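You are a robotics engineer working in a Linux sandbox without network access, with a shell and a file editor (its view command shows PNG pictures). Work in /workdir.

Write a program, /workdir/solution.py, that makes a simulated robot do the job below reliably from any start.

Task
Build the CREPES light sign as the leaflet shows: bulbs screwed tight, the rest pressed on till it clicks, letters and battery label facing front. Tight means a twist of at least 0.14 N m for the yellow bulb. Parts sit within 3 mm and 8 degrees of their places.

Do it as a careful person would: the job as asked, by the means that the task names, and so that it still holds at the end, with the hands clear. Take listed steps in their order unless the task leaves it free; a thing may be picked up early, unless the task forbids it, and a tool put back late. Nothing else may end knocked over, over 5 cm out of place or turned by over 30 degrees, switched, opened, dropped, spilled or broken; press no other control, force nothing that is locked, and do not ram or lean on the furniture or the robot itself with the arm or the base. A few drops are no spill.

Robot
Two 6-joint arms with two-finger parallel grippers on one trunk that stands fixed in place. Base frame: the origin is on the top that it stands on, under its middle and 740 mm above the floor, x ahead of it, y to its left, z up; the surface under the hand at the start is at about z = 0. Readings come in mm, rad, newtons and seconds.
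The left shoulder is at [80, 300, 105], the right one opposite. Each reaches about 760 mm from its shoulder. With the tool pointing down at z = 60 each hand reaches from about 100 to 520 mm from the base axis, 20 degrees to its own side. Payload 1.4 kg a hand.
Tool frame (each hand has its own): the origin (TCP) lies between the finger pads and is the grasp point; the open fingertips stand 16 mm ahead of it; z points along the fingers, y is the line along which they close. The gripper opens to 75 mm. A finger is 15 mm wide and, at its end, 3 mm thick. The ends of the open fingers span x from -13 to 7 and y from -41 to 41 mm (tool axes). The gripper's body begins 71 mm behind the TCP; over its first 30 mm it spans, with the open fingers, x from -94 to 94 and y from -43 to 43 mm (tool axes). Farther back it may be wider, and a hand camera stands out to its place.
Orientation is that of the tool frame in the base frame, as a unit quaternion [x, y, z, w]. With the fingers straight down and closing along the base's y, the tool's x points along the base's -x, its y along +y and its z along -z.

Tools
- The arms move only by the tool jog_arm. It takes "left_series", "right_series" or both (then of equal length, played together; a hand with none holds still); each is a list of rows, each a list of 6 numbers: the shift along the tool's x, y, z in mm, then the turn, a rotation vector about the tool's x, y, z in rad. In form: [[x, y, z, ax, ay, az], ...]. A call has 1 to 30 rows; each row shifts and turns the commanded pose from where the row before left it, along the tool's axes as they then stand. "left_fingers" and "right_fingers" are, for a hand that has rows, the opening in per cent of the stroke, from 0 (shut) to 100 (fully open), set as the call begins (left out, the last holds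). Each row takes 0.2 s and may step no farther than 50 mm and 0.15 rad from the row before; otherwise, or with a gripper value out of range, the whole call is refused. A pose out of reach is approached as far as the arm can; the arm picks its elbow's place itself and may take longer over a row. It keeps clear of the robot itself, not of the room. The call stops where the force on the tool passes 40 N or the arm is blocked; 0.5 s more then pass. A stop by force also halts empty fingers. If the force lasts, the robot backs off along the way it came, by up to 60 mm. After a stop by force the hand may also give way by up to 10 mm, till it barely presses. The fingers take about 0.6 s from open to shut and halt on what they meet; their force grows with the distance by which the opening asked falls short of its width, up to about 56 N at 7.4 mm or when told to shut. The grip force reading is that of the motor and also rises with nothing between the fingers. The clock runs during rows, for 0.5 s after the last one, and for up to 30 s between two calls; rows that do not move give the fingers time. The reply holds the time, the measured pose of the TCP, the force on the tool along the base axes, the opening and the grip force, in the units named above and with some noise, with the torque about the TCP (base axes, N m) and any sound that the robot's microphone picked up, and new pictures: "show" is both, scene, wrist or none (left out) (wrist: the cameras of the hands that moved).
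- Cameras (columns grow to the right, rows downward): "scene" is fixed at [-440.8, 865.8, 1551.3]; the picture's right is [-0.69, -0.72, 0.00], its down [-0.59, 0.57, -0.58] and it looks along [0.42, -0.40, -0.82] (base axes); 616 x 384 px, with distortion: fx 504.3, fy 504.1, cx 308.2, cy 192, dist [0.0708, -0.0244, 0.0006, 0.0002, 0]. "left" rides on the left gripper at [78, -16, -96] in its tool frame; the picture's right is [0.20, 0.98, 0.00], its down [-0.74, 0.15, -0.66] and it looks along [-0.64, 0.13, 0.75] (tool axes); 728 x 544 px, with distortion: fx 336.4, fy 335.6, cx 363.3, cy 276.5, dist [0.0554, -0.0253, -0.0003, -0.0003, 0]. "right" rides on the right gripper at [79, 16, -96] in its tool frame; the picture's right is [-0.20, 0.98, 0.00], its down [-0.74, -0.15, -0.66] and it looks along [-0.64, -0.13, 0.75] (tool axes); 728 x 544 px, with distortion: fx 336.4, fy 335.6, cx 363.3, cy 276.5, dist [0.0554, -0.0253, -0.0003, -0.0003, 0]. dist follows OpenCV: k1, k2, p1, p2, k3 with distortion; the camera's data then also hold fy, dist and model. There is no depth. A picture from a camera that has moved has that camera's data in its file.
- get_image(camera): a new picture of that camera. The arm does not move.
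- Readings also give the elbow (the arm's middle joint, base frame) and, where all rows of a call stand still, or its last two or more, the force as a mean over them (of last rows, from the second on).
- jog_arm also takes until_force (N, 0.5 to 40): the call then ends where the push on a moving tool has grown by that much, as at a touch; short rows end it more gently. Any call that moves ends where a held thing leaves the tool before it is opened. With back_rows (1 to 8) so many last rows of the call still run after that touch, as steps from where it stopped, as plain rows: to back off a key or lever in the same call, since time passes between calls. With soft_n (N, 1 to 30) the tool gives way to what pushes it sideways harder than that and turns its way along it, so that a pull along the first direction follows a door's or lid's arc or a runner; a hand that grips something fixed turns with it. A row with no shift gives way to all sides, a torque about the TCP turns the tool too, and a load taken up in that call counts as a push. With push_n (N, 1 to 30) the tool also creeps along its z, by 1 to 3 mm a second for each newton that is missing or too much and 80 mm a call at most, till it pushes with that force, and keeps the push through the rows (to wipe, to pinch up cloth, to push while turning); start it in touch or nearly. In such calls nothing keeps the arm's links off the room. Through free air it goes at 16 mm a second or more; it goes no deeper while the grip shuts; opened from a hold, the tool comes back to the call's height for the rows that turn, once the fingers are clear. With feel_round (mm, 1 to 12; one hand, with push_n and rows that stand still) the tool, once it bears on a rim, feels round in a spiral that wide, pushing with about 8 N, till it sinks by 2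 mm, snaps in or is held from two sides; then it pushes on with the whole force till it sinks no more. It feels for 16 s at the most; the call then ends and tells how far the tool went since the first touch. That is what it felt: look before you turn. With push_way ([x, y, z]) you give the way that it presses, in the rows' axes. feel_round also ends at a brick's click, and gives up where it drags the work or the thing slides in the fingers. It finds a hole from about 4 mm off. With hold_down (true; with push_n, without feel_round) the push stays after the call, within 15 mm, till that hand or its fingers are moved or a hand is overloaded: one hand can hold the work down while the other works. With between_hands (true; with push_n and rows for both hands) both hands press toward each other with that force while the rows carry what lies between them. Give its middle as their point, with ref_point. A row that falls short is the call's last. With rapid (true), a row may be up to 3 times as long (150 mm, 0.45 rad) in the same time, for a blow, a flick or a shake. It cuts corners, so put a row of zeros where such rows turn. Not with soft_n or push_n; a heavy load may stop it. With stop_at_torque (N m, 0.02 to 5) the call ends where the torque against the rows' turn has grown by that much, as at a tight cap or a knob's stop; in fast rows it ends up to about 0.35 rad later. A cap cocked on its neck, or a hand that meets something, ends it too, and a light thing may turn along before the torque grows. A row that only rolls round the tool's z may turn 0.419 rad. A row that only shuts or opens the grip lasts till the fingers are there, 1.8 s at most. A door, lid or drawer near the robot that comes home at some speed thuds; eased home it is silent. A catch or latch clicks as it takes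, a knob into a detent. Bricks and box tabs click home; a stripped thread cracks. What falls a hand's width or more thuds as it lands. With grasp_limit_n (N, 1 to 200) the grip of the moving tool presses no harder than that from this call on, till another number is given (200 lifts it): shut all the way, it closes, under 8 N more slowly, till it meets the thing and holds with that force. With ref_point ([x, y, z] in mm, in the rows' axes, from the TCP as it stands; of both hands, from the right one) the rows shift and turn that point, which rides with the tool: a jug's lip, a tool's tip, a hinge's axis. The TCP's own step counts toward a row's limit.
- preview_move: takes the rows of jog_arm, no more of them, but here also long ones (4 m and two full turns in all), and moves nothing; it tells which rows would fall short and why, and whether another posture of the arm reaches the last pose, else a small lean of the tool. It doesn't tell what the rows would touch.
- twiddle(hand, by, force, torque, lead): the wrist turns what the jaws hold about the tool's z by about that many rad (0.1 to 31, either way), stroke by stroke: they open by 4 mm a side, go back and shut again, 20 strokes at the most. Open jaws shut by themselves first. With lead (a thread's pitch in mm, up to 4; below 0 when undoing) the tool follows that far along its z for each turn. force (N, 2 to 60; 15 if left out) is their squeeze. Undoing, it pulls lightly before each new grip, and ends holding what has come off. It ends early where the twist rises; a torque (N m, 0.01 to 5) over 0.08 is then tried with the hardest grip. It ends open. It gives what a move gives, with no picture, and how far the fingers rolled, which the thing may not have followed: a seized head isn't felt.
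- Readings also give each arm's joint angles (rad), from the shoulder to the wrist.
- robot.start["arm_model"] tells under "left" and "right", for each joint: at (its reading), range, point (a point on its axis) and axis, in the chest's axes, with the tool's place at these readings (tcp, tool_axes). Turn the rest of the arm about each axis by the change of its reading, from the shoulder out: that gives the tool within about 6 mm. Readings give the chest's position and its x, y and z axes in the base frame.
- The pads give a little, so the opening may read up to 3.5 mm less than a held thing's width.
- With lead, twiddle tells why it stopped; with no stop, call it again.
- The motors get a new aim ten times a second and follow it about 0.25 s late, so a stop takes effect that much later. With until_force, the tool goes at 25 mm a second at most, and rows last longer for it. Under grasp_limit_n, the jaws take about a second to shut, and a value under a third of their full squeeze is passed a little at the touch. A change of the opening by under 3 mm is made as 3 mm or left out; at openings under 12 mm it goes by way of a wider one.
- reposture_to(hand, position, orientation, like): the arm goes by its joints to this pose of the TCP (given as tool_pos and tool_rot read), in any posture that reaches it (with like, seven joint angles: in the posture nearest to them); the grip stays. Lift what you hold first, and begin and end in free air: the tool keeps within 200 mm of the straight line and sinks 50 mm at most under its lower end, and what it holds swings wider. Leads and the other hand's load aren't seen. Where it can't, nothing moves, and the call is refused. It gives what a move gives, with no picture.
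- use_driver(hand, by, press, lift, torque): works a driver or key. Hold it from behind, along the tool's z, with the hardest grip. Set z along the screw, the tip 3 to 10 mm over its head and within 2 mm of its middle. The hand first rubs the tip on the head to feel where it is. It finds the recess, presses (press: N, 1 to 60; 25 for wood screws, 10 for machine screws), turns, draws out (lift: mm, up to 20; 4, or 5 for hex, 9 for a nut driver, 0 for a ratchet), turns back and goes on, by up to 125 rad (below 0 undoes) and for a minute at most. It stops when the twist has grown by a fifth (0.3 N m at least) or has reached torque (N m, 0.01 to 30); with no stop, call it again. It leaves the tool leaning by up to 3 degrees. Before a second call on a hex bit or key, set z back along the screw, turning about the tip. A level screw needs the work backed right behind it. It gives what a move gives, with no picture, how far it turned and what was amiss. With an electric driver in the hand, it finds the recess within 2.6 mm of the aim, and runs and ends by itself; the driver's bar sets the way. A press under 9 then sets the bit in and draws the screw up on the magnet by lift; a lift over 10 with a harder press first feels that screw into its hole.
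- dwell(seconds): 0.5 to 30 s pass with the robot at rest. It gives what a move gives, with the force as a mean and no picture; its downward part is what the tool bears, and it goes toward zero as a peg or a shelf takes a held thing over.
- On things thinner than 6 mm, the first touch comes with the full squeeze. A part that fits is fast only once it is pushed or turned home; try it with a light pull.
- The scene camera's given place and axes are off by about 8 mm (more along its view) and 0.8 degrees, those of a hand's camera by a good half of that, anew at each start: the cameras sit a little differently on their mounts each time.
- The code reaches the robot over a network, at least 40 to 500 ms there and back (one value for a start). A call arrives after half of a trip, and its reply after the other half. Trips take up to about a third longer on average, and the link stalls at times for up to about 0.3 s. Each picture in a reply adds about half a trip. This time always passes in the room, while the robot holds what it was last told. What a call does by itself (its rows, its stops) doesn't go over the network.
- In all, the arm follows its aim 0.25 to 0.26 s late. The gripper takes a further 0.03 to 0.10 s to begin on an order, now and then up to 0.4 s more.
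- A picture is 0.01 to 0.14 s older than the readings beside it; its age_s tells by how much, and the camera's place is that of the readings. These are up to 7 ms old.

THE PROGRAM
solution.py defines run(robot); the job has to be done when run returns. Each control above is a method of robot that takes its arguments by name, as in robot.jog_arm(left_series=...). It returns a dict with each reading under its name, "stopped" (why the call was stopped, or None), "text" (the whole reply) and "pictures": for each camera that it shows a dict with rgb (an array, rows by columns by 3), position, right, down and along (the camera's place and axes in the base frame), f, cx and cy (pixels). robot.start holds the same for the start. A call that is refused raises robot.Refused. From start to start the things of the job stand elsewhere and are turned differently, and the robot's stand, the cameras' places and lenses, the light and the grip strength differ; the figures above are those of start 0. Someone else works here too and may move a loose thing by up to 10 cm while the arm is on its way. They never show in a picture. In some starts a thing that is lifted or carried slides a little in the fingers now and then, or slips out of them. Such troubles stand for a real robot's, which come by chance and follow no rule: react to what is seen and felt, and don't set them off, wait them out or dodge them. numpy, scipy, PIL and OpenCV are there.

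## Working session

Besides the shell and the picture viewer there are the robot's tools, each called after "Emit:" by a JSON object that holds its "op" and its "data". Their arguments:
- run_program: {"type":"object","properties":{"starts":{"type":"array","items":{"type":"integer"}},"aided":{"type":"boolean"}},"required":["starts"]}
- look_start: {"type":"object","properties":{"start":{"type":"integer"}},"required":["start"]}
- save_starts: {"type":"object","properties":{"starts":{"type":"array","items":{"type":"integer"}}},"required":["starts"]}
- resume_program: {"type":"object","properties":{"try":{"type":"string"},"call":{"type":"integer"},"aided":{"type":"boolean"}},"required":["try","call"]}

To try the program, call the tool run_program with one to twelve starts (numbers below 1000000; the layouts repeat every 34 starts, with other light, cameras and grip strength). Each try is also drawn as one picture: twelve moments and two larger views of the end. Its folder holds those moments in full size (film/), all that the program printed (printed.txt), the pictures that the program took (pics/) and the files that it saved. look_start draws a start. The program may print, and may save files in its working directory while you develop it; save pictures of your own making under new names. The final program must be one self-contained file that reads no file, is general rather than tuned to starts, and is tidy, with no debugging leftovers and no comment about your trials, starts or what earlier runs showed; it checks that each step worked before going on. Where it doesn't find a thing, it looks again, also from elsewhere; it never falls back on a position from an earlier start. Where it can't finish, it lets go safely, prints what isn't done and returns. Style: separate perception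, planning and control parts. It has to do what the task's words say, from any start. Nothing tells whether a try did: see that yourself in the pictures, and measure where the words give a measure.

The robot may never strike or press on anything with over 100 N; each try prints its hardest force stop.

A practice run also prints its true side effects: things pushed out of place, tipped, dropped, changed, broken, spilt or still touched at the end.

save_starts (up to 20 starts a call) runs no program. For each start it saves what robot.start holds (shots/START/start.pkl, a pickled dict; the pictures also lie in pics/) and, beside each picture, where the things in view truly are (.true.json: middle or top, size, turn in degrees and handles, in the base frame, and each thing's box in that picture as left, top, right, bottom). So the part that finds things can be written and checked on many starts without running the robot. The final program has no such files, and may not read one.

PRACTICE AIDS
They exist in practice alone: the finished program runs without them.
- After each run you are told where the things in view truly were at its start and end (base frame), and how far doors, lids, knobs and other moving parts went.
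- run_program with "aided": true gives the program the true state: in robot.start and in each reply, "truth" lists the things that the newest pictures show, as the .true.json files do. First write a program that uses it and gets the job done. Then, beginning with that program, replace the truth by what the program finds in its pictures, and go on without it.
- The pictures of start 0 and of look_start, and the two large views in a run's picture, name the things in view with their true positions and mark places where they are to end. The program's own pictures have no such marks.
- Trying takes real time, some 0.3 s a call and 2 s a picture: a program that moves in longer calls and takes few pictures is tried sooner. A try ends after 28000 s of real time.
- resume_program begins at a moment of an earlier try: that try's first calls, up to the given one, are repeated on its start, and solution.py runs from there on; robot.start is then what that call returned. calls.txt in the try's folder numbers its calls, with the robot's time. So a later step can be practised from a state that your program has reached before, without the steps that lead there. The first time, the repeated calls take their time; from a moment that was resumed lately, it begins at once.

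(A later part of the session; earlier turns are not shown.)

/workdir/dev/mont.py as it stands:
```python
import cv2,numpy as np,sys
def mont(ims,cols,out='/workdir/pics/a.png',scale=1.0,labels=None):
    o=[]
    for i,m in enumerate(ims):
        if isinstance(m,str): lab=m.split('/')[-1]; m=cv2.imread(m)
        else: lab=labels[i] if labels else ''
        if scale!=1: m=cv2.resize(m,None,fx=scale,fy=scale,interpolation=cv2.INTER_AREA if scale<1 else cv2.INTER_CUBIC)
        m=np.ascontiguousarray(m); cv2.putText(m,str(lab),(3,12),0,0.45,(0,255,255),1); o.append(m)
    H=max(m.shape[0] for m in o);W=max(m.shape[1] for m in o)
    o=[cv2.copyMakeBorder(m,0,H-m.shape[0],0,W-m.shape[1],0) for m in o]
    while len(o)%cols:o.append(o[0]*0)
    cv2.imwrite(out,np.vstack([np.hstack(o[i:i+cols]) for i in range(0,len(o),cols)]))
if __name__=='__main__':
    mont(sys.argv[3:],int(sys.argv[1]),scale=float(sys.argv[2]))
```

View /workdir/pics/a.png

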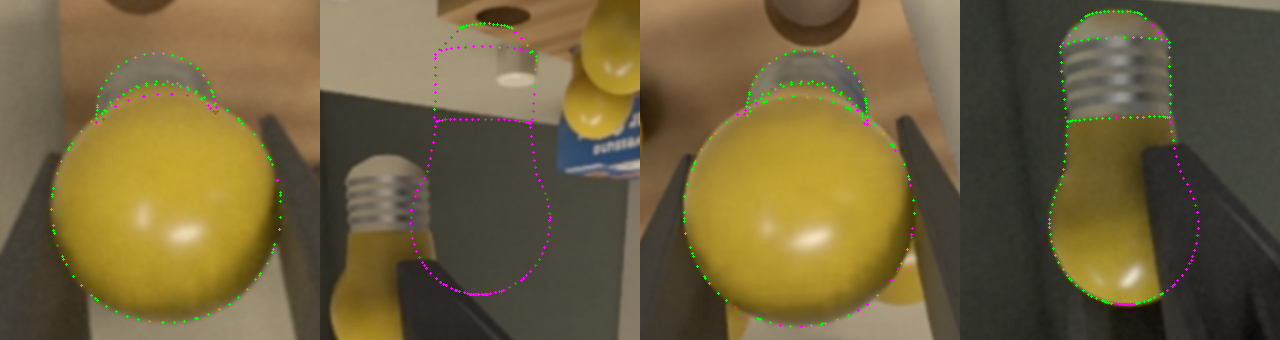

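```bash
cd /workdir; ls; ls dev src runs; wc -l src/*.py dev/*.py
```

```text
dev
pics
runs
shots
solution.py
src
start0
dev:
__pycache__
ba0.py
build.py
ex.py
finger.pkl
fits13.pkl
kin.py
letters.pkl
mont.py
shape.py
sol.py
t1.py
t2.py
t3.py
t4.py
t5.py
t6.py
t7.py
u.py

runs:
003_start0
004_start13
005_start13
006_start10
006_start32

src:
00_head.py
10_geometry.py
20_solids.py
40_vision.py
   12 src/00_head.py
  132 src/10_geometry.py
  192 src/20_solids.py
  205 src/40_vision.py
   29 dev/ba0.py
    8 dev/build.py
   34 dev/ex.py
   37 dev/kin.py
   14 dev/mont.py
   33 dev/shape.py
  545 dev/sol.py
   22 dev/t1.py
   21 dev/t2.py
   33 dev/t3.py
   38 dev/t4.py
   22 dev/t5.py
   40 dev/t6.py
   32 dev/t7.py
   27 dev/u.py
 1476 total
```

```bash
cd /workdir; cat src/00_head.py src/10_geometry.py src/20_solids.py
```

```text
"""Builds the CREPES light sign: bulbs, dimmer knob, battery pack and letters, in the leaflet's order."""

from dataclasses import dataclass, field
from itertools import product

import cv2
import numpy as np
from scipy import ndimage
from scipy.spatial import ConvexHull
from scipy.spatial.transform import Rotation


# ----------------------------------------------------------------------------------------------
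# Geometry and arm kinematics (mm, rad; poses are 4 x 4 matrices and may be stacked)
# ----------------------------------------------------------------------------------------------

HANDS = ("left", "right")
SIDE = {"left": 1.0, "right": -1.0}
OTHER = {"left": "right", "right": "left"}
UP = np.array([0.0, 0.0, 1.0])

ARM_FOOT = np.array([60.0, 300.0, 105.0])
SHOULDER_OFFSET, UPPER_ARM, FOREARM, FOREARM_BEND, WRIST_LINK = 20.0, 264.0, 252.2, 0.2402, 74.0
WRIST_TO_TCP = np.array([44.0, 0.0, 166.2])
JOINT_LOW = np.array([-2.583, -1.536, 0.035, -1.536, 0.035, -2.059])
JOINT_HIGH = np.array([3.019, 2.059, 3.054, 1.536, 3.107, 2.059])


def turn(axis, angle):
    """Rotation matrices about a coordinate axis (0, 1 or 2)."""
    angle = np.asarray(angle, float)
    i, j = (axis + 1) % 3, (axis + 2) % 3
    out = np.zeros(angle.shape + (3, 3))
    out[..., axis, axis] = 1.0
    out[..., i, i] = out[..., j, j] = np.cos(angle)
    out[..., j, i] = np.sin(angle)
    out[..., i, j] = -np.sin(angle)
    return out


def pose(rotation=np.eye(3), position=(0.0, 0.0, 0.0)):
    rotation, position = np.asarray(rotation, float), np.asarray(position, float)
    out = np.zeros(np.broadcast_shapes(rotation.shape[:-2], position.shape[:-1]) + (4, 4))
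    out[..., :3, :3], out[..., :3, 3], out[..., 3, 3] = rotation, position, 1.0
    return out


def shift(x, y, z):
    return pose(position=(x, y, z))


def inverse(frame):
    rotation = np.swapaxes(frame[..., :3, :3], -1, -2)
    return pose(rotation, -np.einsum("...ij,...j->...i", rotation, frame[..., :3, 3]))


def carry(frame, points):
    """Points (n, 3) taken through one pose or a stack of poses."""
    points = np.asarray(points, float)
    if points.ndim == 1:
        return frame[..., :3, :3] @ points + frame[..., :3, 3]
    return points @ np.swapaxes(frame[..., :3, :3], -1, -2) + frame[..., None, :3, 3]


def to_step(frame):
    """A pose as six numbers: shift, then rotation vector."""
    return np.concatenate([frame[:3, 3], Rotation.from_matrix(frame[:3, :3]).as_rotvec()])


def from_step(step):
    return pose(Rotation.from_rotvec(step[3:]).as_matrix(), step[:3])


def blend(start, end, share):
    """The pose that share of the way along the straight line and the shortest turn."""
    return start @ from_step(share * to_step(inverse(start) @ end))


def apart(a, b):
    """Distance and angle between two poses."""
    step = to_step(inverse(a) @ b)
    return np.linalg.norm(step[:3]), np.linalg.norm(step[3:])


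def unit(vectors):
    vectors = np.asarray(vectors, float)
    return vectors / np.maximum(np.linalg.norm(vectors, axis=-1, keepdims=True), 1e-9)


def wrap(angle):
    return (angle + np.pi) % (2 * np.pi) - np.pi


def swing(source, target):
    """The smallest rotation that takes one direction to another."""
    axis = np.cross(unit(source), unit(target))
    angle = np.arctan2(np.linalg.norm(axis), unit(source) @ unit(target))
    return Rotation.from_rotvec(unit(axis) * angle).as_matrix()


def arm_chain(hand, joints):
    """The tool pose, and a point on each joint's axis and that axis, for stacked joint angles."""
    side = SIDE[hand]
    q = np.moveaxis(np.asarray(joints, float), -1, 0)
    yaw = turn(2, -side * q[0])
    foot = np.broadcast_to(ARM_FOOT * [1, side, 1], yaw.shape[:-1])
    shoulder = foot + SHOULDER_OFFSET * yaw[..., 0]
    elbow = shoulder + UPPER_ARM * (yaw @ turn(1, q[1]))[..., 2]
    knuckle = elbow + FOREARM * (yaw @ turn(1, q[1] + q[2] - FOREARM_BEND))[..., 2]
    pitched = yaw @ turn(1, q[1] + q[2] + q[3])
    wrist = knuckle + WRIST_LINK * pitched[..., 2]
    tool = pitched @ turn(0, -side * (q[4] - np.pi / 2)) @ turn(2, -side * q[5])
    points = np.stack([foot, shoulder, elbow, knuckle, wrist, wrist], -2)
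    axes = np.stack([-side * yaw[..., 2], yaw[..., 1], yaw[..., 1], yaw[..., 1],
                     -side * pitched[..., 0], -side * tool[..., 2]], -2)
    return pose(tool, wrist + tool @ WRIST_TO_TCP), points, axes


def arm_pose(hand, joints):
    return arm_chain(hand, joints)[0]


def arm_joints(hand, tool):
    """Elbow-up joint angles for stacked tool poses, and how far (rad) they stay from any limit."""
    side = SIDE[hand]
    rotation = tool[..., :3, :3]
    wrist = tool[..., :3, 3] - rotation @ WRIST_TO_TCP - ARM_FOOT * [1, side, 1]
    yaw = np.arctan2(wrist[..., 1], wrist[..., 0])
    local = turn(2, -yaw) @ rotation
    sway = -np.arcsin(np.clip(local[..., 1, 2], -1, 1))
    pitch = np.arctan2(local[..., 0, 2], local[..., 2, 2])
    roll = np.arctan2(local[..., 1, 0], local[..., 1, 1])
    radius = np.hypot(wrist[..., 0], wrist[..., 1])
    out = radius - SHOULDER_OFFSET - WRIST_LINK * np.sin(pitch)
    high = wrist[..., 2] - WRIST_LINK * np.cos(pitch)
    cosine = (out ** 2 + high ** 2 - UPPER_ARM ** 2 - FOREARM ** 2) / (2 * UPPER_ARM * FOREARM)
    bend = np.arccos(np.clip(cosine, -1, 1))
    lift = np.arctan2(out, high) - np.arctan2(FOREARM * np.sin(bend), UPPER_ARM + FOREARM * np.cos(bend))
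    elbow = bend + FOREARM_BEND
    joints = np.stack([-side * yaw, lift, elbow, wrap(pitch - lift - elbow),
                       np.pi / 2 - side * sway, -side * roll], -1)
    room = np.minimum(joints - JOINT_LOW, JOINT_HIGH - joints).min(-1)
    room = np.minimum(room, np.where(cosine < 1, 0.5 * (bend - 0.15), 1 - cosine - 0.075))
    return joints, np.minimum(room, (radius - 90.0) / 200.0)
# ----------------------------------------------------------------------------------------------
# Solid models
# ----------------------------------------------------------------------------------------------

NOTHING, BLUE, BLACK, RED, YELLOW, PALE, BRASS, STEEL = range(8)


class Outline:
    """A plane figure (outer loops counter-clockwise, holes clockwise) that tells what it covers."""

    SCALE = 4.0

    def __init__(self, loops):
        self.loops = [np.asarray(loop, float) for loop in loops]
        corners = np.concatenate(self.loops)
        self.low, self.high = corners.min(0), corners.max(0)
        size = np.ceil((self.high - self.low) * self.SCALE).astype(int) + 1
        self.mask = np.zeros(size[::-1], np.uint8)
        cv2.fillPoly(self.mask, [np.int32(np.round((loop - self.low) * self.SCALE)) for loop in self.loops], 1)

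    def covers(self, a, b):
        col = np.round((a - self.low[0]) * self.SCALE).astype(int)
        row = np.round((b - self.low[1]) * self.SCALE).astype(int)
        rows, cols = self.mask.shape
        within = (col >= 0) & (col < cols) & (row >= 0) & (row < rows)
        return within & (self.mask[row.clip(0, rows - 1), col.clip(0, cols - 1)] > 0)


def spaced(a, b, spacing):
    """Evenly spaced points on the segment from a to b, its ends left out."""
    count = max(1, int(round(np.linalg.norm(np.subtract(b, a)) / spacing)))
    return np.asarray(a) + np.outer((np.arange(count) + 0.5) / count, np.subtract(b, a))


def edge_rows(points, first, second, radius):
    """Rows of an edge table: the middle of the rounding, the two faces' normals and the radius."""
    points = np.atleast_2d(points)
    first, second = (np.broadcast_to(n, points.shape) for n in (first, second))
    agree = np.sum(first * second, 1, keepdims=True)
    middle = points - radius * (first + second) / (1 + agree)
    return np.hstack([middle, first, second, np.full_like(agree, radius)])


class Prism:
    """An outline drawn out along the z of its frame."""

    def __init__(self, loops, bottom, top, material, bevel=0.0, frame=np.eye(4)):
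        self.outline, self.bottom, self.top = Outline(loops), bottom, top
        self.material, self.bevel, self.frame = material, bevel, frame
        self.low, self.high = np.append(self.outline.low, bottom), np.append(self.outline.high, top)

    def holds(self, p):
        return self.outline.covers(p[:, 0], p[:, 1]) & (p[:, 2] >= self.bottom) & (p[:, 2] <= self.top)

    def edges(self, spacing):
        rows = []
        for loop in self.outline.loops:
            ends = np.roll(loop, -1, 0)
            normals = np.c_[unit(ends - loop)[:, ::-1] * [1, -1], np.zeros(len(loop))]
            for a, b, normal, before in zip(loop, ends, normals, np.roll(normals, 1, 0)):
                for z, cap in ((self.bottom, -UP), (self.top, UP)):
                    rows.append(edge_rows(spaced([*a, z], [*b, z], spacing), normal, cap, self.bevel))
                if np.cross(before, normal)[2] > 0:
                    upright = spaced([*a, self.bottom], [*a, self.top], spacing)
                    rows.append(edge_rows(upright, before, normal, self.bevel))
        return np.vstack(rows)


class Lathe:
    """A counter-clockwise (radius, height) profile turned about the z of its frame."""

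    def __init__(self, profile, material, frame=np.eye(4)):
        self.outline, self.material, self.frame = Outline([profile]), material, frame
        reach = self.outline.high[0]
        self.low = np.array([-reach, -reach, self.outline.low[1]])
        self.high = np.array([reach, reach, self.outline.high[1]])

    def holds(self, p):
        return self.outline.covers(np.hypot(p[:, 0], p[:, 1]), p[:, 2])

    def edges(self, spacing):
        profile = self.outline.loops[0]
        ends = np.roll(profile, -1, 0)
        normals = unit(ends - profile)[:, ::-1] * [1, -1]
        count = int(np.clip(2 * np.pi * self.high[0] / spacing, 12, 48))
        angles = 2 * np.pi * np.arange(count) / count

        def around(flat, offset=0.0):
            return turn(2, angles + offset) @ [flat[0], 0.0, flat[1]]

        rows, half = [], np.pi / count
        for a, b, normal, before in zip(profile, ends, normals, np.roll(normals, 1, 0)):
            if a[0] > 0 and before[0] * normal[1] - before[1] * normal[0] > 0:
                rows.append(edge_rows(around(a), around(before), around(normal), 0.0))
            if normal[0] > 0.1:
                for point in spaced(a, b, spacing):
                    rows.append(edge_rows(around(point), around(normal, -half), around(normal, half), 0.0))
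        return np.vstack(rows)


class Hull:
    """The convex hull of some points."""

    def __init__(self, points, material):
        self.hull, self.material, self.frame = ConvexHull(points), material, np.eye(4)
        self.low, self.high = self.hull.min_bound, self.hull.max_bound

    def holds(self, p):
        return np.all(p @ self.hull.equations[:, :3].T + self.hull.equations[:, 3] <= 0, 1)

    def edges(self, spacing):
        rows, normals = [], self.hull.equations[:, :3]
        for face, (corners, neighbours) in enumerate(zip(self.hull.simplices, self.hull.neighbors)):
            for k, other in enumerate(neighbours):
                if other > face and normals[face] @ normals[other] < 0.999:
                    a, b = self.hull.points[np.sort(np.delete(corners, k))]
                    rows.append(edge_rows(spaced(a, b, spacing), normals[face], normals[other], 0.0))
        return np.vstack(rows)


def rectangle(x0, x1, y0, y1):
    return [(x0, y0), (x1, y0), (x1, y1), (x0, y1)]


def box(x0, x1, y0, y1, z0, z1, material, bevel=0.0):
    return Prism([rectangle(x0, x1, y0, y1)], z0, z1, material, bevel)


def rod(x, y, radius, bottom, top, material, bore=0.0):
    return Lathe(rectangle(bore, radius, bottom, top), material, shift(x, y, 0))


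def pin(x, y, radius, bottom, top, material):
    profile = [(0, bottom), (radius, bottom), (radius, top - 1), (radius - 1, top), (0, top)]
    return Lathe(profile, material, shift(x, y, 0))


class Model:
    """A rigid thing: its edges for fitting to pictures and its voxels (1 mm) for sight lines."""

    def __init__(self, solids, spacing=3.0):
        self.solids = solids
        bounds = [carry(s.frame, list(product(*zip(s.low, s.high)))) for s in solids]
        self.low, self.high = np.vstack(bounds).min(0), np.vstack(bounds).max(0)
        self.middle = (self.low + self.high) / 2
        self.corners = np.array(list(product(*zip(self.low, self.high))))
        self.origin = np.floor(self.low) - 1
        self.voxels = np.zeros(np.ceil(self.high - self.origin).astype(int) + 1, np.uint8)
        tables = []
        for index, (solid, bound) in enumerate(zip(solids, bounds)):
            first = np.floor(bound.min(0) - self.origin).astype(int)
            last = np.ceil(bound.max(0) - self.origin).astype(int)
            for layer in range(first[2], last[2]):
                cells = np.mgrid[first[0]:last[0], first[1]:last[1], layer:layer + 1].reshape(3, -1).T
                filled = solid.holds(carry(inverse(solid.frame), cells + self.origin + 0.5))
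                self.voxels[tuple(cells[filled].T)] = solid.material
            rows, rotation = solid.edges(spacing), solid.frame[:3, :3]
            tables.append(np.c_[carry(solid.frame, rows[:, :3]), rows[:, 3:6] @ rotation.T,
                                rows[:, 6:9] @ rotation.T, rows[:, 9], np.full(len(rows), index)])
        table = np.vstack(tables)
        self.points, self.first, self.second = table[:, :3], table[:, 3:6], table[:, 6:9]
        self.radius, self.owner = table[:, 9:10], table[:, 10].astype(int)
        self.material = np.array([solid.material for solid in solids])[self.owner]
        self.sharp = np.sum(self.first * self.second, 1) < 0.75

    def material_at(self, points):
        cells = np.floor(points - self.origin).astype(np.int32)
        cells = np.clip(cells, 0, np.array(self.voxels.shape, np.int32) - 1)
        return self.voxels[cells[..., 0], cells[..., 1], cells[..., 2]]

    def first_hit(self, starts, directions):
        """The material that each ray meets first."""
        with np.errstate(divide="ignore", invalid="ignore"):
            a, b = (self.low - starts) / directions, (self.high - starts) / directions
        enter = np.maximum(np.nanmax(np.minimum(a, b), 1), 0.0)
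        length = np.nanmin(np.maximum(a, b), 1) - enter
        hit = np.zeros(len(starts), np.uint8)
        for begin in np.arange(0.0, 480.0, 30.0):
            open_ = np.flatnonzero((hit == NOTHING) & (length > begin))
            if not len(open_):
                break
            along = enter[open_, None] + begin + np.arange(0.5, 30.0, 1.5)
            met = self.material_at(starts[open_, None] + along[..., None] * directions[open_, None])
            hit[open_] = met[np.arange(len(open_)), (met > 0).argmax(1)]
        return hit

    def skin(self, spacing):
        """Points on the surface, about that far apart."""
        filled = self.voxels > 0
        cells = np.argwhere(filled & ~ndimage.binary_erosion(filled))
        _, keep = np.unique(cells // spacing, axis=0, return_index=True)
        return cells[keep] + self.origin + 0.5
```

```bash
cd /workdir; cat src/40_vision.py; cat dev/u.py dev/build.py
```

```text
# ----------------------------------------------------------------------------------------------
# Perception: pictures and fitting models to them
# ----------------------------------------------------------------------------------------------


def ramp(values, low, high):
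    return np.clip((values - low) / (high - low), 0.0, 1.0)


class Picture:
    """One camera picture with its lens and, for each material, how much each pixel looks like it."""

    def __init__(self, shot):
        axes = np.array([shot["right"], shot["down"], shot["along"]], float).T
        self.given = pose(Rotation.from_matrix(axes).as_matrix(), shot["position"])
        self.camera = self.given
        self.focal = np.array([shot["f"], shot.get("fy", shot["f"])], float)
        self.centre = np.array([shot["cx"], shot["cy"]], float) - 0.5
        self.lens = np.array(shot.get("dist", np.zeros(5)), float)
        self.rgb = cv2.GaussianBlur(np.asarray(shot["rgb"], np.float32), (0, 0), 0.7)
        self.size = np.array(self.rgb.shape[1::-1])
        self.hidden = np.zeros(self.rgb.shape[:2], np.uint8)
        self.looks = self._classify()

    def _classify(self):
        red, green, blue = cv2.split(cv2.GaussianBlur(self.rgb, (0, 0), 0.6) + 4.0)
        bright = np.maximum(np.maximum(red, green), blue)
        looks = np.zeros(red.shape + (8,), np.float32)
        looks[..., BLUE] = ramp((blue - red) / (blue + red + 30.0), 0.06, 0.22)
        looks[..., RED] = ramp(red / green, 1.45, 2.1) * ramp(green / blue, 2.2, 1.8)
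        looks[..., YELLOW] = ramp(green / blue, 1.6, 2.3) * ramp(red / green, 1.65, 1.45)
        coloured = looks.max(2)
        looks[..., BLACK] = ramp(bright, 105.0, 65.0) * ramp(blue - red, 45.0, 25.0) * (1 - looks[..., RED])
        looks[..., BRASS] = ramp(blue / red, 1.3, 0.9)
        looks[..., PALE] = looks[..., STEEL] = (1 - coloured) * ramp(bright, 30.0, 50.0)
        looks[..., NOTHING] = 1.0
        return looks

    def project(self, points):
        """Pixels of points given in the camera's axes."""
        flat = points[..., :2] / np.maximum(points[..., 2:], 1e-3)
        square = np.minimum(np.sum(flat ** 2, -1, keepdims=True), 2.5)
        k1, k2, p1, p2, k3 = self.lens
        x, y = flat[..., :1], flat[..., 1:]
        skew = np.concatenate([2 * p1 * x * y + p2 * (square + 2 * x * x),
                               2 * p2 * x * y + p1 * (square + 2 * y * y)], -1)
        skew = np.clip(skew, -0.01, 0.01)
        return (flat * (1 + square * (k1 + square * (k2 + square * k3))) + skew) * self.focal + self.centre

    def rays(self, pixels):
        """Directions, in the camera's axes, of pixels."""
        matrix = np.array([[self.focal[0], 0, self.centre[0]], [0, self.focal[1], self.centre[1]], [0, 0, 1]])
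        flat = cv2.undistortPoints(np.asarray(pixels, float).reshape(-1, 1, 2), matrix, self.lens)[:, 0]
        return np.c_[flat, np.ones(len(flat))]

    def pixels_of(self, points):
        """Pixels of points given in the room."""
        return self.project(carry(inverse(self.camera), points))

    def sample(self, image, pixels):
        pixels = np.asarray(pixels, np.float32)
        flat = pixels if pixels.ndim == 3 else pixels[None]
        layers = [image] if image.ndim == 2 or image.shape[2] <= 4 else np.split(image, 2, 2)
        out = [cv2.remap(np.ascontiguousarray(layer), flat[..., 0], flat[..., 1], cv2.INTER_LINEAR,
                         borderMode=cv2.BORDER_REPLICATE) for layer in layers]
        out = out[0] if len(out) == 1 else np.concatenate(out, 2)
        return out if pixels.ndim == 3 else out[0]

    def shows(self, pixels, border=3):
        """Which pixels lie in the picture and are not covered by the hand."""
        within = np.all((pixels > border) & (pixels < self.size - 1 - border), -1)
        cells = np.clip(pixels, 0, self.size - 1).astype(int)
        return within & (self.hidden[cells[..., 1], cells[..., 0]] == 0)

    def cover(self, points, grow, mask=None):
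        """Marks the hull of points (camera axes) as hiding what lies behind it."""
        points = points[points[:, 2] > 8.0]
        if len(points) > 2:
            hull = cv2.convexHull(np.int32(np.clip(self.project(points), -4000, 4000)))
            mask = self.hidden if mask is None else mask
            cv2.fillConvexPoly(mask, hull, 1)
            cv2.polylines(mask, [hull], True, 1, 2 * grow + 1)


class Contour:
    """The edges of a model that a camera sees, with the material on each side of them."""

    def __init__(self, model, seen_from, picture, blockers=()):
        eye = inverse(seen_from)[:3, 3]
        view = unit(model.points - eye)
        a, b = np.sum(model.first * view, 1), np.sum(model.second * view, 1)
        rim = a * b < 0
        crease = (np.maximum(a, b) < -0.12) & model.sharp
        keep = np.flatnonzero(rim | crease)
        view, rim, first, second = view[keep], rim[keep, None], model.first[keep], model.second[keep]
        outward = unit(np.where(rim, np.abs(b[keep, None]) * first + np.abs(a[keep, None]) * second, first + second))
        points = model.points[keep] + model.radius[keep] * outward
        across = np.where(rim, outward, unit(np.cross(view, np.cross(first, second))))
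        near_first = (a < b)[keep, None]
        near, far = np.where(near_first, first, second), np.where(near_first, second, first)
        lifted = points + np.where(rim, 1.4 * near - model.sharp[keep, None] * far, near + far)
        seen = carry(seen_from, points)
        visible = (seen[:, 2] > 20.0) & picture.shows(picture.project(seen), -25)
        visible[visible] = model.first_hit(lifted[visible], -view[visible]) == NOTHING
        for blocker, frame in blockers:
            into = inverse(frame) @ seen_from
            visible[visible] = blocker.first_hit(carry(into, lifted[visible]),
                                                 -view[visible] @ into[:3, :3].T) == NOTHING
        self.index = keep[visible]
        self.points, self.across, self.rim = points[visible], across[visible], rim[visible, 0]
        self.inner = model.material[self.index]
        behind = model.first_hit(self.points + 1.6 * self.across, view[visible])
        self.outer = np.where(self.rim, behind, self.inner)

    def in_picture(self, seen_from, picture):
        """Camera points, pixels and unit normals in the picture."""
        seen = carry(seen_from, self.points)
        across = self.across @ seen_from[:3, :3].T
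        pixels = picture.project(seen)
        along = unit(picture.project(seen + 0.2 * np.cross(across, unit(seen))) - pixels)
        normals = along[:, ::-1] * [1, -1]
        sign = np.sign(np.sum(normals * (picture.project(seen + 0.2 * across) - pixels), 1))
        return seen, pixels, normals * sign[:, None]

    def match(self, picture, pixels, normals, reach):
        """How far along its normal each edge is found (pixels), and how well it shows (0 to 1)."""
        steps = np.arange(-np.ceil(2 * reach) - 3, np.ceil(2 * reach) + 4)
        line = pixels[:, None] + steps[None, :, None] * normals[:, None]
        beside = normals[:, None, ::-1] * [1.2, -1.2]
        colour = sum(picture.sample(picture.rgb, line + k * beside) for k in (-1, 0, 1)) / 3
        looks = picture.sample(picture.looks, line)
        rows = np.arange(len(pixels))
        slope = np.linalg.norm(colour[:, 4:-2] - colour[:, 2:-4], axis=2)
        level = (colour[:, 5:-1] + colour[:, 1:-5]).sum(2) / 6 + 25.0
        own, other = looks[rows, :, self.inner], looks[rows, :, self.outer]
        plain = (self.inner == self.outer) | (self.inner == PALE) | (self.inner == STEEL)
        beyond = np.where((self.outer == NOTHING)[:, None], 1 - 0.85 * own, other)
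        fitting = own[:, 1:-5] * np.where(plain[:, None], np.maximum(other, 0.5), beyond)[:, 5:-1]
        contrast = np.maximum(slope - 2.0, 0.0) / level
        strength = contrast / (contrast + 0.08) * fitting * picture.shows(line[:, 3:-3])
        peak = np.zeros(slope.shape, bool)
        peak[:, 1:-1] = (slope[:, 1:-1] >= slope[:, :-2]) & (slope[:, 1:-1] > slope[:, 2:])
        steps = steps[3:-3]
        best = np.argmax(strength * peak * np.exp(-0.5 * (steps / (1.2 * reach)) ** 2), 1).clip(1, len(steps) - 2)
        before, at, after = (slope[rows, best + k] for k in (-1, 0, 1))
        fine = np.clip(0.5 * (after - before) / np.maximum(2 * at - before - after, 1e-6), -0.5, 0.5)
        return steps[best] + fine, (strength * peak)[rows, best] * picture.shows(pixels)


def edge_jacobian(points, seen, normals, rotation, picture):
    """Pixels that each edge moves along its normal for a small step of the model in its own axes."""
    scaled = normals * picture.focal / seen[:, 2:]
    pull = np.c_[scaled, -np.sum(scaled * seen[:, :2], 1) / seen[:, 2]] @ rotation
    return np.c_[pull, np.cross(points, pull)]


@dataclass
class Fit:
    """A model's pose in the camera's axes, what the picture tells of it, and the share of edges met."""
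    seen_from: np.ndarray
    information: np.ndarray
    support: float
    count: int


def fit_model(model, picture, guess, spread, reaches, blockers=(), start=None):
    """Moves a model till its edges lie on those of the picture; spread is the guess's covariance."""
    current, firmness = guess if start is None else start, np.linalg.inv(spread)
    information, support, count = np.zeros((6, 6)), 0.0, 0
    for reach in reaches:
        contour = Contour(model, current, picture, blockers)
        if len(contour.points) < 8:
            return Fit(current, np.zeros((6, 6)), 0.0, 0)
        trust = np.where(contour.inner != contour.outer, 1.0, 0.4 if contour.inner[0] == PALE or reach < 5 else 0.1)
        trust = trust * np.where(contour.rim, 1.0, 0.5)
        for _ in range(2):
            _, pixels, normals = contour.in_picture(current, picture)
            offsets, strength = contour.match(picture, pixels, normals, reach)
            found = pixels + offsets[:, None] * normals
            scale = max(0.35 * reach, 0.5)
            for _ in range(3):
                seen = carry(current, contour.points)
                miss = np.sum((found - picture.project(seen)) * normals, 1)
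                weight = trust * strength / (1 + (miss / scale) ** 2) / (2.0 * scale) ** 2
                jacobian = edge_jacobian(contour.points, seen, normals, current[:3, :3], picture)
                information = jacobian.T @ (weight[:, None] * jacobian)
                pull = jacobian.T @ (weight * miss) - firmness @ to_step(inverse(guess) @ current)
                current = current @ from_step(np.linalg.solve(information + firmness, pull))
        usable = picture.shows(pixels) * trust
        met = usable * ramp(strength, 0.1, 0.35) * (np.abs(miss) < 1.5)
        support, count = met.sum() / max(usable.sum(), 1.0), int((met > 0.1).sum())
    return Fit(current, information, support, count)


def spread_of(shifts, turns, about=(0.0, 0.0, 0.0), axes=np.eye(3)):
    """Covariance of a pose step, from deviations (mm, degrees) along given axes about a point."""
    deviations = np.concatenate([np.broadcast_to(shifts, 3), np.radians(np.broadcast_to(turns, 3))])
    spread = adjoint(pose(axes, about)) * deviations
    return spread @ spread.T


def adjoint(frame):
    """Takes a small step in a frame's own axes to the same step in its parent's."""
    rotation = frame[:3, :3]
    return np.block([[rotation, np.cross(frame[:3, 3], rotation.T).T], [np.zeros((3, 3)), rotation]])
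import sys,pickle,json,time,glob; sys.path.insert(0,'/workdir/dev')
import build; build.build()
from sol import *
from mont import mont
np.set_printoptions(precision=2,suppress=True,linewidth=170)
def loadpic(path):
    j=json.load(open(path[:-4]+'.json')); j['rgb']=cv2.imread(path)[...,::-1]; return j
def q6(r,h): q=r[h+'_joint angles']; return np.array(q[:2]+q[3:])
def tool(r,h): return pose(Rotation.from_quat(r[h+'_tool_rot']).as_matrix(),r[h+'_tool_pos'])
def shots(log):
    L=pickle.load(open(log,'rb'));last=None
    for n,kw,o in L:
        if 'left_tool_pos' in o: last=o
        for h,p in (o.get('pictures') or {}).items(): yield h,p,last
def draw(pic,items,zoom=1,gamma=0.75,crop=None):
    im=np.uint8(255*(np.clip(pic.rgb[...,::-1],0,255)/255.)**gamma)
    im[pic.hidden>0]=im[pic.hidden>0]*0.8+[0,0,30]
    im=cv2.resize(im,None,fx=zoom,fy=zoom,interpolation=cv2.INTER_CUBIC)
    for k,(m,T) in enumerate(items):
        c=Contour(m,T,pic)
        if not len(c.points): continue
        _,px,n=c.in_picture(T,pic); off,st=c.match(pic,px,n,1.5)
        for p,o,s in zip((px+.5)*zoom-.5,off,st):
            cv2.circle(im,(int(round(p[0])),int(round(p[1]))),0 if zoom<2 else 1,(0,255,0) if s>0.15 and abs(o)<1.5 else (255,0,255),-1)
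    if crop is not None: im=im[max(0,int(crop[1]*zoom)):int(crop[3]*zoom),max(0,int(crop[0]*zoom)):int(crop[2]*zoom)]
    return im
def deg(s): s=np.array(s,float).copy(); s[...,3:]*=57.296; return s
import glob,sys
def build(extra=None,out='/workdir/dev/sol.py'):
    parts=[open(f).read().strip('\n') for f in sorted(glob.glob('/workdir/src/*.py'))]
    if extra: parts.append(open(extra).read())
    open(out,'w').write('\n\n\n'.join(parts)+'\n')
if __name__=='__main__':
    build()
    if len(sys.argv)>1: build(None if sys.argv[1]=='final' else sys.argv[1],'/workdir/solution.py')
```

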